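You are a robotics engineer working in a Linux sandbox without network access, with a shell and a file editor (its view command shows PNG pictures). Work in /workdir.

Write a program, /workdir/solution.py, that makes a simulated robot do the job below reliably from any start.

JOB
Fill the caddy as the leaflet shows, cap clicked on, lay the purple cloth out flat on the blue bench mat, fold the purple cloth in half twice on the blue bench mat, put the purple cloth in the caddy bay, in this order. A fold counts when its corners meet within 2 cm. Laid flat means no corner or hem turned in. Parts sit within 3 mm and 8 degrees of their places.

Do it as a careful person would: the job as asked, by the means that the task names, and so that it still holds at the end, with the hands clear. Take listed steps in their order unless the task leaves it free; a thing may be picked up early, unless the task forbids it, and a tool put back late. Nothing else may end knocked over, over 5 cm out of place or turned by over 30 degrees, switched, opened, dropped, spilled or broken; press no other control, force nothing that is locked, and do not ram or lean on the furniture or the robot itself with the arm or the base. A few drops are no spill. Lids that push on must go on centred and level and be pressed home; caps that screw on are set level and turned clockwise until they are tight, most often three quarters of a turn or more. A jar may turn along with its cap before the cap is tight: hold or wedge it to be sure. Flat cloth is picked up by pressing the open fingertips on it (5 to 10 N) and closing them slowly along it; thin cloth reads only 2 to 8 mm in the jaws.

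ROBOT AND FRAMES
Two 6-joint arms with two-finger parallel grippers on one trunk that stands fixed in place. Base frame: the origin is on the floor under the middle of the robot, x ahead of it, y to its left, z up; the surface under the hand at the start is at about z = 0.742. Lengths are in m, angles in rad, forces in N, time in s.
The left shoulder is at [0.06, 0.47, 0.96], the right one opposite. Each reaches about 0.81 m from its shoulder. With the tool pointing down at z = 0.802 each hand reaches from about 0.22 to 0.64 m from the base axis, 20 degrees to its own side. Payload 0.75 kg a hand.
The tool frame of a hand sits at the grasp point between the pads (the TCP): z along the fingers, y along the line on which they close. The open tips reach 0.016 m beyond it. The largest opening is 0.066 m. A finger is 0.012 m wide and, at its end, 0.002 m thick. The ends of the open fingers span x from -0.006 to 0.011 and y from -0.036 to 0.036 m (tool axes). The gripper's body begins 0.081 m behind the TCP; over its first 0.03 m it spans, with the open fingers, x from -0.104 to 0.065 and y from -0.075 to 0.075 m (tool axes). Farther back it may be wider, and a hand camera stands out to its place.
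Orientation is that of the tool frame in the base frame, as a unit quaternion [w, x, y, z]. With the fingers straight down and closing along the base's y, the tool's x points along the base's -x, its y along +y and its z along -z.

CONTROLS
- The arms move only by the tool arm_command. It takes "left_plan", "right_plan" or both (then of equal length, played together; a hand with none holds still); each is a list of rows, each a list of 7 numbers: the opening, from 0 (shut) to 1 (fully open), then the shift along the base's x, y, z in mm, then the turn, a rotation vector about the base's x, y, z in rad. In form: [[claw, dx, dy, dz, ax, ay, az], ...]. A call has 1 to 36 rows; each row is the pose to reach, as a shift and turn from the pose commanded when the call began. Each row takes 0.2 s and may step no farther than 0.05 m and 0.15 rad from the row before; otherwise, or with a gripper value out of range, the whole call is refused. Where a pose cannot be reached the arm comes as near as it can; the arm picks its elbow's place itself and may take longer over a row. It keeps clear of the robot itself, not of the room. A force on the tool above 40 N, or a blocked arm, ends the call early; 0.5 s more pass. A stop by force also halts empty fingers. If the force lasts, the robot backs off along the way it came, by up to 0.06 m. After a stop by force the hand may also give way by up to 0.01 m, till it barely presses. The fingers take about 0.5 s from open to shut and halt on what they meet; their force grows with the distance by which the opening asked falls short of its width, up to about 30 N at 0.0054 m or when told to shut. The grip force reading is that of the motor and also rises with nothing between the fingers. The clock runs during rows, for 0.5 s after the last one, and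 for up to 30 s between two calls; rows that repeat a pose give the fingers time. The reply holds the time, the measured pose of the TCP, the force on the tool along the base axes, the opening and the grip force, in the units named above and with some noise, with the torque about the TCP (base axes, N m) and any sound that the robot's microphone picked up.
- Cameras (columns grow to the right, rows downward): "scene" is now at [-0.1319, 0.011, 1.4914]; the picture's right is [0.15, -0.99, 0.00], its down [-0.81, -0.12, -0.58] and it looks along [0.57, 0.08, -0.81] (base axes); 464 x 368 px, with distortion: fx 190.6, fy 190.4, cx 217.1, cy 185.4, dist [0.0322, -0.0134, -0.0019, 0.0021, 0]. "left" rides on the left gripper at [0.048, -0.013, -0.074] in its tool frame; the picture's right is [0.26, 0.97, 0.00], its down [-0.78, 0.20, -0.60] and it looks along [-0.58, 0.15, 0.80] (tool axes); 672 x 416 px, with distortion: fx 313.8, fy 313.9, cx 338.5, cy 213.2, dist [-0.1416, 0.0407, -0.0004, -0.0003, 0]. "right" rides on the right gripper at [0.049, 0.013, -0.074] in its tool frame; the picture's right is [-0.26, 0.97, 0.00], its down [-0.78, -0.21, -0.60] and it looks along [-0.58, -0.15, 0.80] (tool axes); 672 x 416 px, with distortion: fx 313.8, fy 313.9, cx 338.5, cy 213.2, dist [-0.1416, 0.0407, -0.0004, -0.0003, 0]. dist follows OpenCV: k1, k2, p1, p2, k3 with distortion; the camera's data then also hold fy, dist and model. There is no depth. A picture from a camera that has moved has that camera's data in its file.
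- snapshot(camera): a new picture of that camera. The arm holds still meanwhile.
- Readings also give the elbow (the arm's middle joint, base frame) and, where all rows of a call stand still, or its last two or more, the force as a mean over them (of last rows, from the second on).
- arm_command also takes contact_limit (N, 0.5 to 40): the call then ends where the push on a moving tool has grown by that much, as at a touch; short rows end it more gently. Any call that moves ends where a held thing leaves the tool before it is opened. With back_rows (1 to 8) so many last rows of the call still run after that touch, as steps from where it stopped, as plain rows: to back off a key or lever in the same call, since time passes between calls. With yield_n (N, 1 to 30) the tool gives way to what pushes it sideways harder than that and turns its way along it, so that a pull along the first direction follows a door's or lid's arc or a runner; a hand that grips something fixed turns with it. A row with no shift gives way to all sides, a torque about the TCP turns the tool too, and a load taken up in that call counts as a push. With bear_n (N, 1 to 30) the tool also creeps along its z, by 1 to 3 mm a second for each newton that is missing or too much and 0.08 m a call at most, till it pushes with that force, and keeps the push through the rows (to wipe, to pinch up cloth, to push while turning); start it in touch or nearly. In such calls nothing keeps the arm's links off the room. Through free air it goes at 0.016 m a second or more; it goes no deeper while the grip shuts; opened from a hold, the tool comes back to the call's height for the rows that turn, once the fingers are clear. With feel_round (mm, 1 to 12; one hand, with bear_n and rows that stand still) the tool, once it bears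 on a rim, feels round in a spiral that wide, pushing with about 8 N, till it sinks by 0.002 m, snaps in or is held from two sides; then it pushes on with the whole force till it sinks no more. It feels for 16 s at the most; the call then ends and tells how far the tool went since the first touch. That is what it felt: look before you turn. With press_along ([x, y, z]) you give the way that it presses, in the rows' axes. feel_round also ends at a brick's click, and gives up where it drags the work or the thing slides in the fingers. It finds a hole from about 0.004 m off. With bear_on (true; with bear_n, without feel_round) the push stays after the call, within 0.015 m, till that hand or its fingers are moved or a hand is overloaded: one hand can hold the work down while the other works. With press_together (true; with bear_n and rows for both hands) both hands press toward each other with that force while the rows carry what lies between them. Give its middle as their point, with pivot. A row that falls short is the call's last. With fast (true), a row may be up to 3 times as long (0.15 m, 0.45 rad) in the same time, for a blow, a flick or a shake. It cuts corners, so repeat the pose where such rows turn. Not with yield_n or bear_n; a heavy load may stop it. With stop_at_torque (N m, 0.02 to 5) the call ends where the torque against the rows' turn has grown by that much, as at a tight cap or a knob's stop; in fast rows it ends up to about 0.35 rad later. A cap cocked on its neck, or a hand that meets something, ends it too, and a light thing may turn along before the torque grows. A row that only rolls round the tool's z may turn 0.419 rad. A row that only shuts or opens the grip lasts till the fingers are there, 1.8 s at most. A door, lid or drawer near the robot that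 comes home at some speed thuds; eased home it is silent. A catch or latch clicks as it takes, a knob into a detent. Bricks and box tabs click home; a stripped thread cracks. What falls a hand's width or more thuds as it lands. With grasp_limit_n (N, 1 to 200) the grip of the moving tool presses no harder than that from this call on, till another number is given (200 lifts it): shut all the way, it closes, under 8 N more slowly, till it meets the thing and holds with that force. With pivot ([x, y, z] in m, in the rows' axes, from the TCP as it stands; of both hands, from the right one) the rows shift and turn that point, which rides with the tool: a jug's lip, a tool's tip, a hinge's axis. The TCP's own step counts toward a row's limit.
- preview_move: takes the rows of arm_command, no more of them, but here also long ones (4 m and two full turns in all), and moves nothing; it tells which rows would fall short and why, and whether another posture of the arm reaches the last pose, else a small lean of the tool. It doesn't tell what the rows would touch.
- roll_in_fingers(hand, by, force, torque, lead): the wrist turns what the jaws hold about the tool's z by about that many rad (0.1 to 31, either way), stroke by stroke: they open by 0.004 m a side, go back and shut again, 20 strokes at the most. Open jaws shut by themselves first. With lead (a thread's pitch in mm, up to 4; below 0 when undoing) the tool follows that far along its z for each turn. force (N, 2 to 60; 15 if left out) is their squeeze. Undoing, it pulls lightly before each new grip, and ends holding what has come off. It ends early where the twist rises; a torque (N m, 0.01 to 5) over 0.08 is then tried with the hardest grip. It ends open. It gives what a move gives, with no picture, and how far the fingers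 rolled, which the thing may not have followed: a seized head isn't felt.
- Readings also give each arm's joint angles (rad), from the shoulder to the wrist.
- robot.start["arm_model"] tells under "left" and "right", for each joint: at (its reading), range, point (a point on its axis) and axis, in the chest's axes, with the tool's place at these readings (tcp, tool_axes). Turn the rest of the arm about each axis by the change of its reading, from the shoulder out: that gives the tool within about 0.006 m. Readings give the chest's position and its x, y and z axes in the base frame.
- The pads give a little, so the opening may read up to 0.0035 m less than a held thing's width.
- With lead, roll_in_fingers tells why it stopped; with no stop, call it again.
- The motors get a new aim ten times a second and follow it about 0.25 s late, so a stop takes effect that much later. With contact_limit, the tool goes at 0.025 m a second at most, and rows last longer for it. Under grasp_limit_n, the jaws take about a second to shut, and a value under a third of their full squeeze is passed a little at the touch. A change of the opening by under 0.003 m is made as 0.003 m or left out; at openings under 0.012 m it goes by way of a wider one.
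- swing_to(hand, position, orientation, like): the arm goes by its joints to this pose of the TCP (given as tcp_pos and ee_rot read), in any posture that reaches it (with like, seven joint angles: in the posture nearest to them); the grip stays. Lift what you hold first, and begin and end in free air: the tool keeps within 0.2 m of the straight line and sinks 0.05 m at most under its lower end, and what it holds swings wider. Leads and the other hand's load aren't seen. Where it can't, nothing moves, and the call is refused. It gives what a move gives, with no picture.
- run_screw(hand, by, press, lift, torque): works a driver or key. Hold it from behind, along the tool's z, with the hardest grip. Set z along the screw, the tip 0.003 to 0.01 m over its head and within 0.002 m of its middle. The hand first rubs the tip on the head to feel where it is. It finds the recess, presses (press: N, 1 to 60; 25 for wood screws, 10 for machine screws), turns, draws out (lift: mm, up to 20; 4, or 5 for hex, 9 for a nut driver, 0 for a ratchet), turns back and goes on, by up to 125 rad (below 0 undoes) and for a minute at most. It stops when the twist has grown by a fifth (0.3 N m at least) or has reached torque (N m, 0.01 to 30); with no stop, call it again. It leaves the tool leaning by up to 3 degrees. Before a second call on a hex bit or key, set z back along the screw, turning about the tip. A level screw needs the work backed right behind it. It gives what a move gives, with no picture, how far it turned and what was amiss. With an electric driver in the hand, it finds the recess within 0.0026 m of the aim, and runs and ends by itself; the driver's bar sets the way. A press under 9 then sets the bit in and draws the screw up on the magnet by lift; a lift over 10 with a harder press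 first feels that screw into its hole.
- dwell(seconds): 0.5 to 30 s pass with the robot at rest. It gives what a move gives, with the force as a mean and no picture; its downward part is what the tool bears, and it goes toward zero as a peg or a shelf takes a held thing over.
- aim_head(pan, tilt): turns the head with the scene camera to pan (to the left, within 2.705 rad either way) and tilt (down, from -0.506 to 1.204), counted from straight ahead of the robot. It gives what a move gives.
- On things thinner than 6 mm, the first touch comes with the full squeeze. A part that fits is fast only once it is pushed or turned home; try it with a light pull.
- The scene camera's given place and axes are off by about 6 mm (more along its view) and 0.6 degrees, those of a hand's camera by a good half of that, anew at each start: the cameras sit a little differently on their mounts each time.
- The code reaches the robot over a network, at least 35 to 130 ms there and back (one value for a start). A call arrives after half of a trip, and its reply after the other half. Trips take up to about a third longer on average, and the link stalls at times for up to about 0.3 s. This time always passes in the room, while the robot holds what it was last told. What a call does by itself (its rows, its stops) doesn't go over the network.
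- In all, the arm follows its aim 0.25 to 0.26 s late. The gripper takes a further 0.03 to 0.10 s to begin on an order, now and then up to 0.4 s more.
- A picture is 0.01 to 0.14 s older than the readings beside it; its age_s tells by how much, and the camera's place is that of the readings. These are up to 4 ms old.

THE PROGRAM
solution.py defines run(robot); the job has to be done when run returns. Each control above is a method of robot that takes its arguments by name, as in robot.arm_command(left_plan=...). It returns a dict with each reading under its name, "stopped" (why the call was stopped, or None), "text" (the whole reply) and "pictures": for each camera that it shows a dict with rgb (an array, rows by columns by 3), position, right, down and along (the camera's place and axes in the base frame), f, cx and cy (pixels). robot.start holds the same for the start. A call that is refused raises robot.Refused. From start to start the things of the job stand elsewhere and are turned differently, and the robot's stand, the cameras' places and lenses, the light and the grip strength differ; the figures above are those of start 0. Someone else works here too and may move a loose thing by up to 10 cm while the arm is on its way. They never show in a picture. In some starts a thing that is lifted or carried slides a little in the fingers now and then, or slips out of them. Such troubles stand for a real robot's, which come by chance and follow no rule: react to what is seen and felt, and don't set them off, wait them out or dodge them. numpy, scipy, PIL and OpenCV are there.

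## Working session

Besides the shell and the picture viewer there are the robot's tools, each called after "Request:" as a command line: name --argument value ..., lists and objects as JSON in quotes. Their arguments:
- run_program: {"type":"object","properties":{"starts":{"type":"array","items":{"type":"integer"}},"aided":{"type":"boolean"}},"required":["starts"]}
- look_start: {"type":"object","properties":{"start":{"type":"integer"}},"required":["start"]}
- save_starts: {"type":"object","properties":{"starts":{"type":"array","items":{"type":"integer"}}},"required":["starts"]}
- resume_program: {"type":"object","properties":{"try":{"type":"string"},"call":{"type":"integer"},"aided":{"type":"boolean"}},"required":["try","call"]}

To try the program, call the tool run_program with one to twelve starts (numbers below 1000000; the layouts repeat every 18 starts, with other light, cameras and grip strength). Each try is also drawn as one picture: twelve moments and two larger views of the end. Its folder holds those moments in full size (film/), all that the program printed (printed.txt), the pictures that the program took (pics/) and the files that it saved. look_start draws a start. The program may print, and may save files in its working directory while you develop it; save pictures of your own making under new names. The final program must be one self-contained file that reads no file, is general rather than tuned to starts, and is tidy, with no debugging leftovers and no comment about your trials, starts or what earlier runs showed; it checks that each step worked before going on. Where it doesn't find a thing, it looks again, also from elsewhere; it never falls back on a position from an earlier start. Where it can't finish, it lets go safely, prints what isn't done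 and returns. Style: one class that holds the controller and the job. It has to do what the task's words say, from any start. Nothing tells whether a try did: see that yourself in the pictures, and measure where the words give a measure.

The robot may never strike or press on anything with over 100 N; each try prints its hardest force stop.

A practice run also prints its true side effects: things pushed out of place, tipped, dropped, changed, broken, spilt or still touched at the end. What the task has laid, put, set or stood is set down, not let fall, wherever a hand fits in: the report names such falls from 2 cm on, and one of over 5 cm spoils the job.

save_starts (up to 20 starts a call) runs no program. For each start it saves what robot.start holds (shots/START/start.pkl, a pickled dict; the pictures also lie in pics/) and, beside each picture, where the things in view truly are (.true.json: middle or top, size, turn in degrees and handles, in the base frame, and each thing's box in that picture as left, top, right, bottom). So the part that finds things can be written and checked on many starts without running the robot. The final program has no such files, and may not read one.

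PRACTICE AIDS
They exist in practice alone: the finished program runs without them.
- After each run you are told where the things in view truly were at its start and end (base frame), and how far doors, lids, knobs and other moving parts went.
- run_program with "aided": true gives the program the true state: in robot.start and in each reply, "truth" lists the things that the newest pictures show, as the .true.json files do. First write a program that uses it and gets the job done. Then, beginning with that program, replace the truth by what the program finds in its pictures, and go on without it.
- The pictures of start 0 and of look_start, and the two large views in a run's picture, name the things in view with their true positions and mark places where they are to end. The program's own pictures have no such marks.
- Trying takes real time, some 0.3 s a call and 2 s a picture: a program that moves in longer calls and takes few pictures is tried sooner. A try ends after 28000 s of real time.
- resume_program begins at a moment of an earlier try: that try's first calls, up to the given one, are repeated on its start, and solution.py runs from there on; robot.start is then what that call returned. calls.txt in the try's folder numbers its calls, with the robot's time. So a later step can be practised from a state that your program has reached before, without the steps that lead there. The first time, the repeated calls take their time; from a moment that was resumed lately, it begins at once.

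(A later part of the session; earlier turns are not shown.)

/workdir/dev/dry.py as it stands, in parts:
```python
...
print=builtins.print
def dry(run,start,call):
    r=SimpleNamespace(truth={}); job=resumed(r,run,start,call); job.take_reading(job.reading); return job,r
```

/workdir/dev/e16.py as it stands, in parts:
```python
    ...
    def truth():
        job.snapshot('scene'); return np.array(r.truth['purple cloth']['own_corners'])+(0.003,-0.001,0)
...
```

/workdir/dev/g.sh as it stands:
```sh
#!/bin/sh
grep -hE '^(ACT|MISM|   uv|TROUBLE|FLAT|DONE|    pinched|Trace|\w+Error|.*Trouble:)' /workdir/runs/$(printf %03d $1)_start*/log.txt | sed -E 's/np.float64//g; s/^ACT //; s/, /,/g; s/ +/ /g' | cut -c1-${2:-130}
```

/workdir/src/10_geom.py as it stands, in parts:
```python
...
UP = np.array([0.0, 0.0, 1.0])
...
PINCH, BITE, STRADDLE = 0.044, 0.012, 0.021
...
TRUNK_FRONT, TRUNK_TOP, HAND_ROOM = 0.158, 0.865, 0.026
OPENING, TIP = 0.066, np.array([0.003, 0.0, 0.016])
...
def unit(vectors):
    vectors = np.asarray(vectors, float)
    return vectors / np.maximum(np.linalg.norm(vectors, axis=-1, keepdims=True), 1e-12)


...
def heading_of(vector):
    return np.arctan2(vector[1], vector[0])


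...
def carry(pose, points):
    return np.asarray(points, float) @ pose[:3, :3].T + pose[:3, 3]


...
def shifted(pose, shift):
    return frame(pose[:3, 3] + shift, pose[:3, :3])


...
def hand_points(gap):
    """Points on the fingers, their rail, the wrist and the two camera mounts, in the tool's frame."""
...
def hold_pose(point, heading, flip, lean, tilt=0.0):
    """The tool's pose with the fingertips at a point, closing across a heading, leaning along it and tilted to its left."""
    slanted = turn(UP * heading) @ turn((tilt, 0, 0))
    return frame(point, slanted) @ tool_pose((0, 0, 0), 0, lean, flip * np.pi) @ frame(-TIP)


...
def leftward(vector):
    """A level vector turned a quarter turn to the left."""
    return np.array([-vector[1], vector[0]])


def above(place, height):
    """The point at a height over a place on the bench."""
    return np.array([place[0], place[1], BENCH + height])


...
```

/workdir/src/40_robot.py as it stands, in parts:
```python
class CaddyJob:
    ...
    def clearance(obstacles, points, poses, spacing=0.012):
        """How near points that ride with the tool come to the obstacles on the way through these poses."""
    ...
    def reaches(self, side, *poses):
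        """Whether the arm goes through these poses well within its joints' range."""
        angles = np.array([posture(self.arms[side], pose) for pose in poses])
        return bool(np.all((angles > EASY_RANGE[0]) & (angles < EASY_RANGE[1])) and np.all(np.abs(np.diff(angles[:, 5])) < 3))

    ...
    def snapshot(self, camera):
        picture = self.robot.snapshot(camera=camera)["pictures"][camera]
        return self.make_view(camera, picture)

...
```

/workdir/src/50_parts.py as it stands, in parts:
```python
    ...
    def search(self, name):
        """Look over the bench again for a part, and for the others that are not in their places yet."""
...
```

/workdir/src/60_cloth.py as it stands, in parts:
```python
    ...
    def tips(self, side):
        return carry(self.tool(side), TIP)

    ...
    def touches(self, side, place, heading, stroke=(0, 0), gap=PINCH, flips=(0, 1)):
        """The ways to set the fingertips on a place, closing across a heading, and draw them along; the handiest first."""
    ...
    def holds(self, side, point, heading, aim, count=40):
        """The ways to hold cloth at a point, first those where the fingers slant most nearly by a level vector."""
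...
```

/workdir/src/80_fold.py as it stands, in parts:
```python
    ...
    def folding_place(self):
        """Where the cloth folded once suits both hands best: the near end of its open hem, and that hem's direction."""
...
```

```bash
cd /workdir && cat src/80_fold.py src/60_cloth.py
```

```text
    # ------------------------------------------------------------ folding

    def folding_place(self):
        """Where the cloth folded once suits both hands best: the near end of its open hem, and that hem's direction."""
        angle, x, y = (grid.ravel() for grid in np.meshgrid(
            np.arange(0.1, 1.3, 0.05), np.arange(0.2, 0.4, 0.005), np.arange(-0.2, 0.2, 0.005)))
        along, across = np.c_[np.sin(angle), np.cos(angle)], np.c_[np.cos(angle), -np.sin(angle)]

        def spot(far, wide):
            return np.c_[x, y] + (far * along + wide * across) * CLOTH / 2

        def reach(side, far, wide):
            return np.linalg.norm(spot(far, wide) - self.arms[side].points[0][:2], axis=1)
        margins = [x - 0.245, 0.61 - reach("left", 0.1, 0.1), 0.69 - reach("left", 1.9, 0.95),
                   0.725 - reach("right", 1.85, 0.95), 0.67 - reach("right", 1.5, 0.85),
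                   self.from_leaflet(spot(2, 1)) - 0.005, self.from_leaflet(spot(2.4, 0.5)),
                   np.linalg.norm(spot(0, 1.5) - self.parts["bottle"][:2, 3], axis=1) - 0.09]
        for far in (0, 1, 2):
            margins += [0.012 - outside(self.landmark("mat"), MAT_HALF, spot(far, wide)) for wide in (0, 1)]
            margins += [outside(self.landmark("caddy"), CADDY_HALF, spot(far / 2, 1)) - 0.025]
        best = np.argmin(np.exp(-np.array(margins) / 0.008).sum(0) + 0.5 * (angle - 0.9) ** 2)
        return spot(0, 0)[best], along[best]

    def aim_at_middle(self, side, touch, hem):
        """Go over a hem's middle and correct the touch by a close look at the hem and its ends."""
        middle, along = hem.mean(0), unit(hem[1] - hem[0])
        self.hover(side, touch, height=0.075)
        outline = self.close_up(side, middle, 0.19)
        offsets = outline.points[outline.seen] - middle
        ends = [offsets[np.linalg.norm(offsets + middle - end, axis=1) < 0.04] @ along for end in hem]
        slide = (np.percentile(ends[0], 20) + np.percentile(ends[1], 80)) / 2 if min(map(len, ends)) > 25 else 0.0
        nearest = offsets[np.argmin(np.linalg.norm(offsets, axis=1))]
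        print('ACT slide',round(slide*1000,1),[len(e) for e in ends])
        touch.pose = shifted(touch.pose, (*(nearest + (slide - nearest @ along) * along), 0))

    def fold_once(self, corners, near, along):
        """Lift the sheet by the middles of its side hems and lay it down doubled; the right hand keeps its hold."""
        hems = {"left": corners[:2], "right": corners[2:]}
        inward = {side: unit((hems[OTHER[side]] - hems[side]).sum(0)) for side in SIDES}
        touches = self.handiest({side: self.touches(side, hems[side].mean(0) + 0.014 * inward[side], heading_of(inward[side]), flips=[0])
                                 for side in SIDES})
        for side in SIDES:
            self.aim_at_middle(side, touches[side], hems[side])
        half = np.linalg.norm(carry(touches["left"].pose, TIP) - carry(touches["right"].pose, TIP)) / 2
        across, centre, yaw, end_yaw = -leftward(along), corners.mean(0), heading_of(inward["left"]), heading_of(-along)
        end = near + CLOTH / 2 * along + (CLOTH / 2 - 0.012) * across
        stations = [self.between_hands(centre + share * (end - 0.185 * across - centre), 0.16 - 0.015 * share, yaw + share * (end_yaw - yaw), half)
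                    for share in np.linspace(0, 1, 4)]
        stations += [self.between_hands(end - back * across, height, end_yaw, half, -0.3 * (height < 0.05)) for back, height in DOUBLING]
        paths = self.plan(stations)
        self.pinch({side: touch.pose for side, touch in touches.items()})
        self.bring(paths)
        self.cloth = near + CLOTH / 2 * (along + across / 2)
        self.release(["left"])
        self.lift(["left"])

    def outer_corner(self, outline, place, along, across):
        """The outermost corner of the layers near a place, whose hems run from it in these two directions."""
        points = outline.points[outline.seen & (np.linalg.norm(outline.points - place, axis=1) < 0.045)]
        if len(points) < 12:
            raise Trouble("a corner of the folded cloth is not in its place")
        return sum(direction * np.percentile(points @ direction, 8) for direction in (along, across))

    def stays_behind(self, side, patch):
        """Whether the hand's camera sees cloth on a patch of the mat."""
        view = self.look(side)
        pixels = project(view, patch, self.tool(side) @ self.arms[side].mount)
        shown = sample(view.clear, pixels)
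        print('ACT stayed',round(shown @ sample(view.maps["purple"], pixels) / (shown.sum() + 1),2),round(shown.mean(),2),self.gap(side))
        return shown @ sample(view.maps["purple"], pixels) > 0.2 * (shown.sum() + 1)

    def take_corners(self, near, along):
        """Squeeze both layers up from either side of their near corner; if one stays, set the other back and try again."""
        across = -leftward(along)
        inward = unit(along + across)
        touches = self.touches("left", near + STRADDLE * inward, heading_of(inward), gap=OPENING, flips=[0])
        for touch in touches:
            touch.cost += 2 * abs(touch.lean - 0.4)
        ways = self.handiest({"left": touches, "right": self.holds("right", self.tips("right"), heading_of(along) - 0.3, -0.6 * across, 80)})
        self.bring({"right": [ways["right"].pose]})
        for deeper in (0, 0.003, 0.003):
            self.hover("left", ways["left"], OPENING)
            corner = self.outer_corner(self.close_up("left", near), near, along, across)
            print('ACT lean',ways['left'].lean,(corner-near)*1000)
            pose = shifted(ways["left"].pose, (*(corner - near + deeper * inward), 0))
            self.pinch({"left": pose}, OPENING)
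            self.bring({"left": [shifted(self.tool("left"), (*(0.03 * along + 0.01 * across), 0.03))]})
            patch = lattice(above(corner, 0.002), (*(0.02 * along), 0), (*(0.02 * across), 0), spacing=0.002)
            phase(self,'raised',along,across,corner)
            if not self.stays_behind("left", patch):
                return
            self.go("left", shifted(pose, UP * 0.008), step=0.015)
            self.release(["left"], 0.7)
            self.lift(["left"], 0.04)
        raise Trouble("the lower layer's corner does not come up")

    def fold_again(self, near, along):
        """Carry the near end of the doubled cloth over to its far end: its crease in the right hand, its corners in the left."""
        across, crease, views = -leftward(along), self.tips("right")[:2], []
        for corner in (near + CLOTH * along, near):
            self.travel("left", self.viewpoint("left", ring(corner, 0.06), np.arange(-1.2, 1.3, 0.4)), grip=1.0)
            views.append(self.look("left"))
        outline = cloth_outline(views)
        if outline is None:
            raise Trouble("the folded cloth is not to be seen")
        near, far = self.outer_corner(outline, near, along, across), self.outer_corner(outline, near + CLOTH * along, -along, across)
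        length, along = np.linalg.norm(far - near), unit(far - near)
        across, heading = -leftward(along), heading_of(along)
        spots = (outline.points[outline.seen] - near) @ np.c_[along, across]
        widths = [np.ptp(spots[np.abs(spots[:, 0] - middle) < 0.015, 1]) for middle in (0.06, length - 0.04) if np.abs(spots[:, 0] - middle).min() < 0.015]
        mism(self,f'half {length:.3f} {np.round(widths,3)}')
        if not 0.28 < length < 0.315:
            raise Trouble("the corners of the first fold do not meet")
        phase(self,'half',along,across,far)
        self.take_corners(near, along)
        start = self.tips("left")[:2]

        def over(*steps):
            ends = far + 0.024 * across - 0.039 * along, crease + along * ((far - crease) @ along - 0.030)
            return self.plan([{
                "left": self.holds("left", above(start + share * (ends[0] - start), height), heading + (share - 0.5) * np.pi / 2,
                                   0.3 * across * (1 - share) + 0.55 * share * (across - along)),
                "right": self.holds("right", above(crease + share * (ends[1] - crease), height + 0.006),
                                    heading - np.pi * min(share + 0.04, 1), -0.45 * across, 80)} for share, height in steps])
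        self.bring(over((0.3, 0.085), (0.5, 0.10), (0.7, 0.08), (0.9, 0.04), (1, 0.018)))
        self.cloth = far + CLOTH / 4 * (across - along)
        phase(self,'held',along,across,far)
        self.release(["right"], 0.3)
        self.release(["left"], 0.55)
        self.move({side: [shifted(self.tool(side), UP * 0.02 - 0.04 * self.tool(side)[:3, 2])] for side in SIDES}, step=0.015)
        phase(self,'gone',along,across,far)
        return along

    def find_packet(self, along):
        """The corners of the twice folded cloth, anticlockwise from its open one."""
        outline = self.find_cloth()
        corners = quadrangle(outline, heading_of(along))
        sides = np.linalg.norm(corners - np.roll(corners, 1, 0), axis=1)
        mism(self,'packet'); uv(self,along,-leftward(along),corners[0])
        print('ACT packet',(sides*1000).round(),(cKDTree(outline.points).query(corners)[0]*1000).round())
        if np.abs(sides - CLOTH / 2 - 0.004).max() > 0.02 or outside(self.landmark("mat"), MAT_HALF, corners).max() > 0.035:
            raise Trouble("the cloth is not neatly folded")
        return corners

    # ------------------------------------------------------------ seeing the cloth

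    def survey_left(self):
        """Learn how the left arm truly stands."""
        mat = self.landmark("mat")
        sights = [(carry(mat, (-0.22, 0.3, 0)), (-0.6, -0.3)), (carry(mat, (-0.02, 0.3, 0)), (0.3, 0.6)),
                  (carry(mat, (-0.15, -0.05, 0)), (0.2, 0.5)), (self.landmark("caddy")[:3, 3], (-0.4, 0, 0.4))]
        self.park("right")
        self.calibrate("left", [self.viewpoint("left", ring(point, 0.1), swings) for point, swings in sights])

    def viewpoint(self, side, points, swings):
        """The pose from which the hand's camera sees most of these points on the bench, and steeply."""
        arm, points = self.arms[side], np.c_[points, np.full(len(points), BENCH)]
        lens = self.make_view(side, arm.first_picture)
        clear = cv2.erode(finger_mask(lens, arm.mount, OPENING, 4), np.ones((21, 21), np.uint8), borderValue=0)
        centre, options = (points.min(0) + points.max(0)) / 2, []
        for swing, lean, rise, height in product(swings, np.arange(-0.3, 0.85, 0.1), (0.1, 0.3), (0.27, 0.33, 0.39)):
            camera = tool_pose((0, 0, 0), self.heading(side, centre) + swing, lean) @ arm.mount
            ray = camera[:3, :3] @ (0, -rise, 1)
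            camera = frame(centre + ray * height / ray[2], camera[:3, :3])
            past_trunk = points[:, 0] + (camera[0, 3] - points[:, 0]) * (TRUNK_TOP - BENCH) / height > TRUNK_FRONT + 0.015
            shown = sample(clear, project(lens, points, camera)) * past_trunk
            options.append((shown.mean() - 0.4 * np.linalg.norm(ray[:2] / ray[2]), camera @ np.linalg.inv(arm.mount)))
        obstacles = self.obstacles(arm=OTHER[side])
        for _, pose in sorted(options, key=lambda option: -option[0]):
            if self.reaches(side, pose) and self.clearance(obstacles, hand_points(OPENING), [pose]) > 0.025:
                return pose
        raise Trouble("there is no way to look at the cloth")

    def view_cloth(self, side, centre):
        """Take pictures of the cloth from above until its whole outline is seen."""
        views, wanted = [], ring(centre, 0.16)
        self.park(OTHER[side])
        for swings in ((-0.7, -0.4), (0.4, 0.7), *[np.arange(-1.2, 1.3, 0.4)] * 2):
            self.travel(side, self.viewpoint(side, wanted, swings), grip=1.0)
            views.append(self.look(side))
            outline = cloth_outline(views)
            if outline is None or (len(views) > 1 and outline.seen.mean() > 0.99):
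                break
            unseen = outline.points[~outline.seen]
            wanted = np.vstack([outline.points[::8 if len(views) == 1 else 40], unseen, unseen + 0.03 * unit(unseen - outline.centre)])
        seen_cloth(self, views, outline)
        return outline

    def find_cloth(self):
        """The cloth's outline: looked for where it was last, then with the head, then all over the bench."""
        for place in (self.cloth, None, (0.35, 0.0), (0.4, 0.3), (0.4, -0.3)):
            if place is None:
                for side in SIDES:
                    self.park(side)
                glimpse = cloth_outline([self.snapshot("scene")], cell=0.003)
                place = glimpse and glimpse.centre
            outline = None if place is None else self.view_cloth("left" if place[1] > -0.12 else "right", np.array(place))
            if outline:
                self.cloth = outline.centre
                return outline
        raise Trouble("the cloth is nowhere to be seen")

    def close_up(self, side, place, reach=0.12):
        """The cloth's outline round a place, from close by and as the arm's readings place it."""
        view = self.look(side)
        view.pose = self.tool(side) @ self.arms[side].mount
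        outline = cloth_outline([view], place - reach, place + reach, 0.001)
        if outline is None or np.linalg.norm(outline.points[outline.seen] - place, axis=1).min(initial=1) > 0.025:
            raise Trouble("the cloth is not where it was")
        return outline

    # ------------------------------------------------------------ handling the cloth

    def tips(self, side):
        return carry(self.tool(side), TIP)

    def holds_cloth(self, side):
        return 0.0008 < self.gap(side) < 0.016

    def touches(self, side, place, heading, stroke=(0, 0), gap=PINCH, flips=(0, 1)):
        """The ways to set the fingertips on a place, closing across a heading, and draw them along; the handiest first."""
        obstacles, points, found = self.obstacles(), hand_points(gap), []
        for flip, lean in product(flips, np.arange(-0.6, 0.65, 0.1)):
            pose = hold_pose(above(place, 0.002), heading, flip, lean)
            way = [shifted(pose, lift) for lift in (UP * 0.07, UP * 0.004, (*stroke, 0.004), (*stroke, 0.07))]
            room = self.clearance(obstacles, points, way, 0.035) if self.reaches(side, *way) else 0
            if room > 0.003:
                cost = abs(lean - 0.1 * (-1) ** flip) + 0.15 * abs(posture(self.arms[side], pose)[5]) + 2 * ramp(room, 0.011, 0.003)
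                found.append(SimpleNamespace(pose=pose, place=place, heading=heading, flip=flip, lean=lean, cost=cost))
        return sorted(found, key=lambda touch: touch.cost)

    def holds(self, side, point, heading, aim, count=40):
        """The ways to hold cloth at a point, first those where the fingers slant most nearly by a level vector."""
        obstacles, points, found = self.obstacles(), hand_points(0.01), []
        wanted = np.arcsin([bearing(heading)[:2] @ aim, cross(bearing(heading), aim)])
        for cost, lean, tilt in sorted((np.abs(slant - wanted) @ (1, 1.5), *slant)
                                       for slant in product(np.arange(-1.0, 1.05, 0.1), repeat=2)):
            pose = hold_pose(point, heading, self.arms[side].flip, lean, tilt)
            if self.reaches(side, pose) and self.clearance(obstacles, points, [shifted(pose, UP * 0.01)]) > 0.012:
                found.append(SimpleNamespace(pose=pose, cost=cost))
                if len(found) == count:
                    break
        return found

    @staticmethod
    def handiest(options):
        """The handiest of each hand's ways that leave room between the hands."""
        points = hand_points(PINCH)
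        for ways in sorted(product(*options.values()), key=lambda ways: sum(way.cost for way in ways)):
            hands = [carry(way.pose, points) for way in ways]
            if len(hands) == 1 or cKDTree(hands[0]).query(hands[1], distance_upper_bound=HAND_ROOM)[0].min() > HAND_ROOM:
                return dict(zip(options, ways))
        raise Trouble("the hands cannot get there")

    def between_hands(self, centre, height, yaw, half, lead=0.0):
        """The ways to hold cloth taut along a yaw, from left to right, with the fingers slanting to its left by lead."""
        along = bearing(yaw)[:2]
        return {side: self.holds(side, above(centre - sign * half * along, height), yaw + (sign < 0) * np.pi,
                                 0.15 * sign * along + lead * leftward(along)) for side, sign in zip(SIDES, (1, -1))}

    def plan(self, stations):
        """Each hand's path through stations, from the ways to be at each."""
        stations = [self.handiest(options) for options in stations]
        return {side: [station[side].pose for station in stations] for side in stations[0]}

    def bring(self, paths, step=0.015, free=True):
        """Carry the cloth along paths, going on after a harmless stop, and check that the fingers still hold it."""
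        for _ in range(3):
            done = self.move(paths, step, free=free)
            if min(self.gap(side) for side in paths) < 0.0008 or "force" in (self.reading["stopped"] or ""):
                break
            misses = np.max([[np.linalg.norm((self.tool(side) - pose)[:3, 3]) for pose in path] for side, path in paths.items()], 0)
            if done or misses[-1] < 0.015:
                return
            paths = {side: path[min(np.argmin(misses) + 1, len(path) - 1):] for side, path in paths.items()}
        raise Trouble("the cloth was not carried all the way")

    def hover(self, side, touch, gap=PINCH, height=0.06):
        self.arms[side].flip = touch.flip
        self.travel(side, shifted(touch.pose, UP * height), grip=gap / OPENING)

    def bear(self, changes, grips=None, force=6, **options):
        """Keep the fingertips pressed down through rows of shifts and turns about them."""
        commands = {}
        for side, rows in changes.items():
            arm = self.arms[side]
            tips = chain(arm, arm.command)[0] @ frame(TIP)
            commands[side] = [joint_angles(arm, nudge(tips, row) @ frame(-TIP), arm.command)[0] for row in rows]
        return self.send(commands, grips, bear_n=force, press_along=[0, 0, -1], **options)

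    def press(self, poses, force=6):
        """Set the fingertips down and press them on the cloth, each pair as level as its pose asks."""
        self.move({side: [shifted(pose, UP * 0.015)] for side, pose in poses.items()}, step=0.015)
        self.move({side: [shifted(pose, UP * -0.007)] for side, pose in poses.items()}, step=0.006, free=False)
        print('     down',[((self.tool(side)-pose)[:3,3]*1000).round(1) for side,pose in poses.items()])
        if max(np.linalg.norm((self.tool(side) - pose)[:3, 3]) for side, pose in poses.items()) > 0.02:
            raise Trouble("the fingers did not get down to the cloth")
        self.bear({side: np.zeros((4, 6)) for side in poses}, force=force)
        for _ in range(3):
            errors = {side: self.tool(side)[2, 1] - pose[2, 1] for side, pose in poses.items() if self.gap(side) > 0.02}
            turns = {side: np.cross(UP, self.tool(side)[:3, 1]) * (error + 0.004 * np.sign(error))
                     for side, error in errors.items() if abs(error) > 0.007}
            if turns:
                self.bear({side: [np.r_[0, 0, 0, change]] * 3 for side, change in turns.items()}, force=force)

    def lift(self, sides, height=0.07):
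        self.move({side: [shifted(self.tool(side), UP * height)] for side in sides}, step=0.015)

    def pinch(self, poses, span=PINCH):
        """Press the open fingertips on the cloth, close them slowly along it and lift it; an empty hand tries again, tilted."""
        for force, tilt in ((6, 0), (8, 0.035), (8, -0.035)):
            if tilt:
                self.move({side: [shifted(pose, UP * 0.03)] for side, pose in poses.items()}, grips=dict.fromkeys(poses, span / OPENING))
            self.press({side: tilted(pose, tilt) for side, pose in poses.items()}, force)
            for _ in range(4):
                gaps = {side: self.gap(side) for side in poses}
                count = int(max(gaps.values()) / 0.0045) + 1
                grips = {side: np.r_[np.linspace(gap / OPENING, 0, count + 1)[1:], 0] for side, gap in gaps.items()}
                if self.bear({side: np.zeros((count + 1, 6)) for side in poses}, grips, force):
                    break
            self.lift(poses, 0.03)
            print('    pinched',[self.gap(side) for side in poses])
            poses = {side: pose for side, pose in poses.items() if self.gap(side) < 0.001}
            if not poses:
                return
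        raise Trouble("the pinch took no cloth")

    def release(self, sides, opening=0.45):
        self.send({side: [self.arms[side].command] * 4 for side in sides}, dict.fromkeys(sides, np.arange(1, 5) / 4 * opening))

    def put_down(self):
        """Lower any cloth that the hands hold, clear of the trunk, let go of it and rise."""
        holding = [side for side in SIDES if self.holds_cloth(side)]
        if holding:
            x, _, z = np.min([self.tips(side) for side in holding], 0)
            shift = (np.clip(0.33 - x, 0, max(z - BENCH - 0.035, 0)), 0, min(BENCH + 0.035 - z, 0))
            self.move({side: [shifted(self.tool(side), shift)] for side in holding}, step=0.02, contact_limit=15)
            self.release(holding)
        low = [side for side in SIDES if self.tips(side)[2] < BENCH + 0.06]
        if low:
            self.lift(low)
```

```bash
cd /workdir && cat dev/dry.py; cat src/30_cloth_vision.py; grep -n -B3 -A12 "MISMATCH half" runs/134_start490/log.txt | cut -c1-220 | head -50
```

```text
import sys,os,glob; os.makedirs('/tmp/dry',exist_ok=True); os.chdir('/tmp/dry')
exec(''.join(open(f).read() for f in sorted(glob.glob('/workdir/src/*.py'))+['/workdir/dev/rec.py','/workdir/dev/cl.py']))
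print=builtins.print
def dry(run,start,call):
    r=SimpleNamespace(truth={}); job=resumed(r,run,start,call); job.take_reading(job.reading); return job,r


def cloth_outline(views, low=(0.08, -0.6), high=(0.76, 0.7), cell=0.0015):
    """The cloth's outline on the bench, anticlockwise in even steps, and where the pictures confirm it."""
    grid = ground_grid(low, high, cell, BENCH + 0.002)
    cloth, bare = 0.0, 0.0
    for view in views:
        pixels = project(view, grid)
        weight = sample(view.clear, pixels) * (0.3 / np.linalg.norm(grid - view.pose[:3, 3], axis=-1)) ** 3
        purple = sample(view.maps["purple"], pixels)
        cloth = cloth + weight * purple
        bare = bare + weight * (1 - purple) * sample(np.maximum(view.maps["mat"], view.maps["light"]), pixels)
    mask = (cloth > 1.2 * bare + 0.01).astype(np.uint8)
    contours = cv2.findContours(cv2.morphologyEx(mask, cv2.MORPH_OPEN, np.ones((3, 3), np.uint8)),
                                cv2.RETR_EXTERNAL, cv2.CHAIN_APPROX_NONE)[0]
    contour = max(contours, key=cv2.contourArea, default=None)
    if contour is None or cv2.contourArea(contour) * cell ** 2 < 0.001:
        return None
    points = gaussian_filter1d(contour[:, 0, ::-1] * cell + low, 1.0, axis=0, mode="wrap")
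    lengths = np.r_[0, np.cumsum(np.linalg.norm(np.roll(points, -1, 0) - points, axis=1))]
    points = np.transpose([np.interp(np.arange(0, lengths[-1], STITCH), lengths[:-1], values, period=lengths[-1])
                           for values in points.T])
    along = unit(np.roll(points, -2, 0) - np.roll(points, 2, 0))
    outward = np.c_[along[:, 1], -along[:, 0]]
    seen = sample(bare.astype(np.float32), ((points + 0.005 * outward - low) / cell)[:, ::-1]) > 0.01
    return SimpleNamespace(points=points + cell / 2 * outward, seen=seen, shadow=shadow_beside(views, points, outward),
                           area=cv2.contourArea(contour) * cell ** 2,
                           centre=np.argwhere(cv2.drawContours(0 * mask, [contour], 0, 1, -1)).mean(0) * cell + low)


def shadow_beside(views, points, outward):
    """How much darker the bench is just outside an outline: little by a thin hem, more by a thick fold."""
    probes = points[:, None] + outward[:, None] * np.array([0.005, 0.008, 0.021, 0.026])[:, None]
    pixels = [project(view, np.dstack([probes, np.full(probes.shape[:2], BENCH)])) for view in views]
    shown = np.array([(sample(view.clear, at).min(1) > 0.99) & (np.ptp(sample(view.maps["mat"], at)[:, 1:], axis=1) < 0.4)
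                      for view, at in zip(views, pixels)])
    drops = np.array([np.log(sample(view.rgb, at).sum(-1) + 20) @ (-0.5, -0.5, 0.5, 0.5) for view, at in zip(views, pixels)])
    return np.sum(np.clip(drops, -0.1, 0.4) * shown, 0) / np.maximum(shown.sum(0), 1)


def cloth_corners(outline):
    """The points of an outline that may be corners, best first, each with its hems' directions and straight lengths."""
    points, count = outline.points, len(outline.points)
    ahead, behind = unit(np.roll(points, -6, 0) - points), unit(np.roll(points, 6, 0) - points)
    bend = np.pi - np.arctan2(cross(ahead, behind), np.sum(ahead * behind, 1)) % (2 * np.pi)
    corners = []
    for index in np.flatnonzero((bend > 0.8) & (bend == maximum_filter1d(bend, 11, mode="wrap"))):
        hems, runs, anchors = [], [], []
        for way in (1, -1):
            stretch = points[(index + way * np.arange(2, count // 2)) % count]
            seen = np.cumprod(outline.seen[(index + way * np.arange(2, count // 2)) % count])
            run = 6
            while run < seen.sum() and np.abs(cross(stretch[:run] - stretch[0], unit(stretch[run] - stretch[0]))).max() < 0.0025:
                run += 1
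            near = stretch[:min(run - 1, 20)]
            direction = np.linalg.svd(near - near.mean(0))[2][0]
            hems.append(direction * np.sign(direction @ (near[-1] - near[0])))
            runs.append((run + 2) * STITCH * seen[5])
            anchors.append(near.mean(0))
        angle = np.arctan2(cross(*hems), hems[0] @ hems[1])
        if not 0.35 < angle < 2.3:
            continue
        point = anchors[0] + hems[0] * cross(anchors[1] - anchors[0], hems[1]) / cross(*hems)
        blunt = np.linalg.norm(point - points[index])
        score = (np.exp(-((angle - 1.48) / 0.3) ** 2 / 2) * ramp(blunt, 0.012, 0.003)
                 * np.prod(0.3 + 0.7 * ramp(np.array(runs), 0.015, 0.06)))
        corners.append(SimpleNamespace(point=point if blunt < 0.005 else points[index], index=index, hems=np.array(hems),
                                       runs=np.array(runs), angle=angle, score=score, inward=unit(hems[0] + hems[1])))
    return sorted(corners, key=lambda corner: -corner.score)

def cloth_hems(outline):
    """Pairs of corners, anticlockwise, that may be the ends of one hem, best first."""
    hems, count = [], len(outline.points)
    for first, second in permutations(cloth_corners(outline), 2):
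        stretch = (first.index + np.arange((second.index - first.index) % count)) % count
        length, along = np.linalg.norm(second.point - first.point), unit(second.point - first.point)
        bow = np.abs(cross(outline.points[stretch] - first.point, along)).max()
        score = ((first.score * second.score) ** 0.25 * ramp(length, 0.15, 0.27) * ramp(length, 0.33, 0.3)
                 * ramp(bow, 0.11, 0.03) * np.exp(-10 * max(outline.shadow[stretch].mean(), 0)))
        hems.append(SimpleNamespace(ends=(first, second), length=length, along=along, bow=bow, score=score))
    return sorted(hems, key=lambda hem: -hem.score)


def quadrangle(outline, heading=0.0):
    """The corners of the four straight sides that fit an outline best, anticlockwise from the far left one along a heading."""
    yaw = heading + (np.radians(cv2.minAreaRect(outline.points.astype(np.float32))[2] + 45) - heading) % (np.pi / 2) - np.pi / 4
    tips = np.argmax(outline.points @ bearing(yaw + np.pi / 4 + np.arange(4) * np.pi / 2)[:, :2].T, 0)
    lines = []
    for start, end in zip(tips, np.roll(tips, -1)):
        side = np.roll(outline.points, -start, 0)[:(end - start) % len(outline.points) + 1]
        lines.append(cv2.fitLine(side.astype(np.float32), cv2.DIST_L1, 0, 1e-5, 1e-4).reshape(2, 2).astype(float))
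    return np.array([anchor + along * cross(last_anchor - anchor, last) / (cross(along, last) + 1e-9)
                     for (along, anchor), (last, last_anchor) in zip(lines, np.roll(lines, 1, 0))])


def lies_flat(outline, corners, curl, shortfall):
    """Whether an outline is the cloth's full square, with no corner or hem turned in."""
    sides = np.linalg.norm(corners - np.roll(corners, 1, 0), axis=1)
    blunt = cKDTree(outline.points).query(corners)[0]
    print('FLAT?',(sides*1000).round(),(blunt*1000).round())
    return outline.area > 0.96 * CLOTH ** 2 and outline.seen.mean() > 0.9 and sides.min() > CLOTH - shortfall and blunt.max() < curl

372-  #208 t=476.4 arm_command l n=9 p=[0.2522, -0.0461, 0.9327] F=[-1.5, 5.6, -0.4] gap=0.0661 gf=0.1  w=7.6 
373-  #209 snapshot {'camera': 'left'}
374-    look [-0.1  0.5 -1.8  3.4 -0.7  0.9  0.  -0.2 -0.1 -0.  -0.2 -0.1] 82 287 caddy 0.37
375:MISMATCH half 0.298 [0.165 0.154] [3, 4, 293, 293, 293, 293] z [3, 9, 6, 1]
376-  #210 snapshot {'camera': 'left'}
377-PHASE half (-247, -25, 172) (-1, -1, 3) (-296, -1, 9) (-295, 2, 6) (-2, 1, 1)
378-TROUBLE the hands cannot get there
379-  #211 t=479.2 arm_command r n=3 p=[0.3878, -0.136, 0.7749] F=[-2.3, -0.7, 1.1] gap=0.0023 gf=32.6 {'contact_limit': 15} w=5.2 
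380-  #212 t=481.2 arm_command r n=4 p=[0.388, -0.136, 0.7746] F=[-0.4, -1.2, 0.8] gap=0.0293 gf=0.0  w=4.9 
381-  #213 t=483.4 arm_command r n=7 p=[0.3901, -0.1348, 0.8434] F=[0.5, -0.3, -2.5] gap=0.0293 gf=0.0  w=2.4 
382-  #214 t=487.1 arm_command r n=14 p=[0.3016, -0.4967, 1.0207] F=[2.4, 0.4, 0.9] gap=0.0293 gf=0.0  w=2.7 
383-  #215 t=489.6 arm_command l n=7 p=[0.3542, 0.069, 0.9998] F=[3.0, -5.2, 0.4] gap=0.0661 gf=0.0  w=3.6 
384-  #216 snapshot {'camera': 'left'}
385-    look [ 0.   0.8 -0.4  1.1 -0.1 -2.4  0.1 -0.2 -0.3  0.  -0.2 -0.1] 56 159 caddy 0.38
386-  #217 t=494.7 arm_command l n=16 p=[0.253, 0.0248, 1.0666] F=[2.7, -5.9, 3.2] gap=0.0661 gf=0.0  w=3.7 
387-  #218 snapshot {'camera': 'left'}
```

```bash
cd /workdir && cat > dev/t1.py <<'EOF'
exec(open('/workdir/dev/dry.py').read())
import re
for st in (490,492,499,500,501,493,494,495,497,498):
    txt=open(f'/workdir/runs/134_start{st}/log.txt').read()
    call=int(re.search(r'#(\d+) snapshot[^\n]*\nPHASE half',txt).group(1))
    job,r=dry(134,st,call-1)
    C=np.array(r.truth['purple cloth']['own_corners'])[:,:2]
    n0,al=job.folding_place()
    near=C[np.argsort(C@al)[:2]].mean(0); far=C[np.argsort(C@al)[2:]].mean(0); along=unit(far-near); across=-leftward(along); inward=unit(along+across)
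    t=job.touches("left", near + STRADDLE * inward, heading_of(inward), gap=OPENING, flips=[0])
    h=job.holds("right", job.tips("right"), heading_of(along) - 0.3, -0.6 * across, 80)
    print(st,'plan',n0,round(heading_of(al),2),'true',near,round(heading_of(along),2),'tips',job.tips('right'),'touches',[round(x.lean,1) for x in t],'holds',len(h))
    obstacles, points = job.obstacles(), hand_points(OPENING)
    out=[]
    for lean in np.arange(-0.6,0.65,0.1):
        pose = hold_pose(above(near + STRADDLE * inward, 0.002), heading_of(inward), 0, lean)
        way = [shifted(pose, lift) for lift in (UP * 0.07, UP * 0.004)]
        out.append((round(lean,1),int(job.reaches('left',way[0])),int(job.reaches('left',way[1])),round(job.clearance(obstacles, points, way, 0.035),3)))
    print('   ',out)
    if t and h:
        pts=hand_points(PINCH)
        print('   room',max(cKDTree(carry(a.pose,pts)).query(carry(b.pose,pts))[0].min() for a in t for b in h),HAND_ROOM)
EOF
python3 dev/t1.py 2>&1 | sed 's/np.float64//g'
```

```text
490 plan [ 0.255 -0.1  ] 1.22 true [ 0.2595 -0.0995] 1.23 tips [ 0.3878 -0.1345  0.7602] touches [] holds 80
    [((-0.6), 0, 0, (0.014)), ((-0.5), 0, 0, (0.015)), ((-0.4), 0, 0, (0.015)), ((-0.3), 0, 0, (0.016)), ((-0.2), 0, 0, (0.017)), ((-0.1), 0, 0, (0.017)), ((-0.0), 0, 0, (0.018)), ((0.1), 0, 0, (0.017)), ((0.2), 0, 0, (0.017)), ((0.3), 0, 0, (0.016)), ((0.4), 0, 0, (0.009)), ((0.5), 0, 0, (0.003)), ((0.6), 0, 0, (-0.005))]
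492 plan [ 0.245 -0.105] 0.77 true [ 0.2445 -0.1065] 0.73 tips [ 0.3501 -0.1903  0.7596] touches [] holds 80
    [((-0.6), 0, 0, (0.014)), ((-0.5), 0, 0, (0.015)), ((-0.4), 0, 0, (0.015)), ((-0.3), 0, 0, (0.016)), ((-0.2), 0, 0, (0.017)), ((-0.1), 0, 0, (0.017)), ((-0.0), 0, 0, (0.018)), ((0.1), 0, 0, (0.017)), ((0.2), 0, 0, (0.012)), ((0.3), 0, 0, (0.004)), ((0.4), 1, 1, (-0.004)), ((0.5), 1, 1, (-0.011)), ((0.6), 1, 1, (-0.017))]
499 plan [ 0.24  -0.105] 0.77 true [ 0.242 -0.11 ] 0.79 tips [ 0.3464 -0.192   0.7596] touches [] holds 80
    [((-0.6), 0, 0, (0.014)), ((-0.5), 0, 0, (0.015)), ((-0.4), 0, 0, (0.015)), ((-0.3), 0, 0, (0.016)), ((-0.2), 0, 0, (0.017)), ((-0.1), 0, 0, (0.017)), ((-0.0), 0, 0, (0.018)), ((0.1), 0, 0, (0.017)), ((0.2), 0, 0, (0.011)), ((0.3), 0, 0, (0.002)), ((0.4), 0, 0, (-0.005)), ((0.5), 0, 0, (-0.012)), ((0.6), 1, 0, (-0.018))]
500 plan [ 0.25 -0.11] 1.42 true [ 0.253 -0.105] 1.4 tips [ 0.3848 -0.1167  0.7577] touches [(-0.4), (-0.5)] holds 80
    [((-0.6), 1, 0, (0.014)), ((-0.5), 1, 1, (0.015)), ((-0.4), 1, 1, (0.015)), ((-0.3), 0, 1, (0.016)), ((-0.2), 0, 0, (0.017)), ((-0.1), 0, 0, (0.017)), ((-0.0), 0, 0, (0.018)), ((0.1), 0, 0, (0.017)), ((0.2), 0, 0, (0.016)), ((0.3), 0, 0, (0.007)), ((0.4), 0, 0, (-0.002)), ((0.5), 0, 0, (-0.01)), ((0.6), 0, 0, (-0.017))]
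   room 0.023151565817776807 0.026
501 plan [ 0.255 -0.105] 1.27 true [ 0.259  -0.1125] 1.27 tips [ 0.3898 -0.1315  0.7584] touches [] holds 80
    [((-0.6), 0, 0, (0.014)), ((-0.5), 0, 0, (0.015)), ((-0.4), 0, 0, (0.015)), ((-0.3), 0, 0, (0.016)), ((-0.2), 0, 0, (0.017)), ((-0.1), 0, 0, (0.017)), ((-0.0), 0, 0, (0.018)), ((0.1), 0, 0, (0.017)), ((0.2), 0, 0, (0.017)), ((0.3), 0, 0, (0.016)), ((0.4), 0, 0, (0.009)), ((0.5), 0, 0, (0.001)), ((0.6), 0, 0, (-0.007))]
493 plan [ 0.25 -0.01] 0.57 true [ 0.2465 -0.0085] 0.59 tips [ 0.334  -0.1145  0.7591] touches [(0.1), (-0.0), (0.2), (-0.1), (-0.2), (-0.3), (-0.4), (0.3)] holds 80
    [((-0.6), 0, 0, (0.014)), ((-0.5), 0, 0, (0.015)), ((-0.4), 1, 1, (0.015)), ((-0.3), 1, 1, (0.016)), ((-0.2), 1, 1, (0.017)), ((-0.1), 1, 1, (0.017)), ((-0.0), 1, 1, (0.018)), ((0.1), 1, 1, (0.017)), ((0.2), 1, 1, (0.012)), ((0.3), 1, 1, (0.003)), ((0.4), 1, 1, (-0.004)), ((0.5), 1, 1, (-0.011)), ((0.6), 1, 1, (-0.017))]
   room 0.07915643138758159 0.026
494 plan [ 0.255 -0.08 ] 0.82 true [ 0.256  -0.0705] 0.73 tips [ 0.3598 -0.1563  0.7598] touches [(0.1), (-0.0), (0.2), (0.3), (0.4)] holds 80
    [((-0.6), 0, 0, (0.014)), ((-0.5), 0, 0, (0.015)), ((-0.4), 0, 0, (0.015)), ((-0.3), 0, 0, (0.016)), ((-0.2), 0, 0, (0.017)), ((-0.1), 0, 0, (0.017)), ((-0.0), 1, 1, (0.018)), ((0.1), 1, 1, (0.017)), ((0.2), 1, 1, (0.017)), ((0.3), 1, 1, (0.015)), ((0.4), 1, 1, (0.007)), ((0.5), 1, 1, (0.0)), ((0.6), 1, 1, (-0.005))]
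   room 0.0825275445063008 0.026
495 plan [0.255 0.005] 0.52 true [ 0.2625 -0.001 ] 0.51 tips [ 0.335  -0.1083  0.76  ] touches [(0.1), (-0.0), (0.2), (-0.1), (0.3), (-0.2), (0.4), (-0.3), (0.5)] holds 80
    [((-0.6), 0, 0, (0.014)), ((-0.5), 0, 0, (0.015)), ((-0.4), 1, 0, (0.015)), ((-0.3), 1, 1, (0.016)), ((-0.2), 1, 1, (0.017)), ((-0.1), 1, 1, (0.017)), ((-0.0), 1, 1, (0.018)), ((0.1), 1, 1, (0.017)), ((0.2), 1, 1, (0.017)), ((0.3), 1, 1, (0.016)), ((0.4), 1, 1, (0.011)), ((0.5), 1, 1, (0.005)), ((0.6), 1, 1, (-0.003))]
   room 0.07839139353259555 0.026
497 plan [ 0.26 -0.02] 0.62 true [ 0.269  -0.0255] 0.56 tips [ 0.3475 -0.1265  0.7612] touches [(0.1), (-0.0), (0.2), (-0.1), (0.3), (-0.2), (0.4), (0.5), (0.6)] holds 80
    [((-0.6), 0, 0, (0.014)), ((-0.5), 0, 0, (0.015)), ((-0.4), 0, 0, (0.015)), ((-0.3), 0, 0, (0.016)), ((-0.2), 1, 1, (0.017)), ((-0.1), 1, 1, (0.017)), ((-0.0), 1, 1, (0.018)), ((0.1), 1, 1, (0.017)), ((0.2), 1, 1, (0.017)), ((0.3), 1, 1, (0.016)), ((0.4), 1, 1, (0.016)), ((0.5), 1, 1, (0.011)), ((0.6), 1, 1, (0.004))]
   room 0.07732067833019549 0.026
498 plan [0.255 0.05 ] 0.37 true [0.255 0.043] 0.38 tips [ 0.3157 -0.0727  0.7588] touches [(0.1), (-0.0), (0.2), (-0.1), (0.3), (-0.2), (-0.3), (-0.4), (-0.5), (0.4)] holds 80
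    [((-0.6), 1, 0, (0.014)), ((-0.5), 1, 1, (0.015)), ((-0.4), 1, 1, (0.015)), ((-0.3), 1, 1, (0.016)), ((-0.2), 1, 1, (0.017)), ((-0.1), 1, 1, (0.017)), ((-0.0), 1, 1, (0.018)), ((0.1), 1, 1, (0.017)), ((0.2), 1, 1, (0.017)), ((0.3), 1, 1, (0.011)), ((0.4), 1, 1, (0.004)), ((0.5), 1, 1, (-0.002)), ((0.6), 1, 1, (-0.008))]
   room 0.07637273522011398 0.026
```

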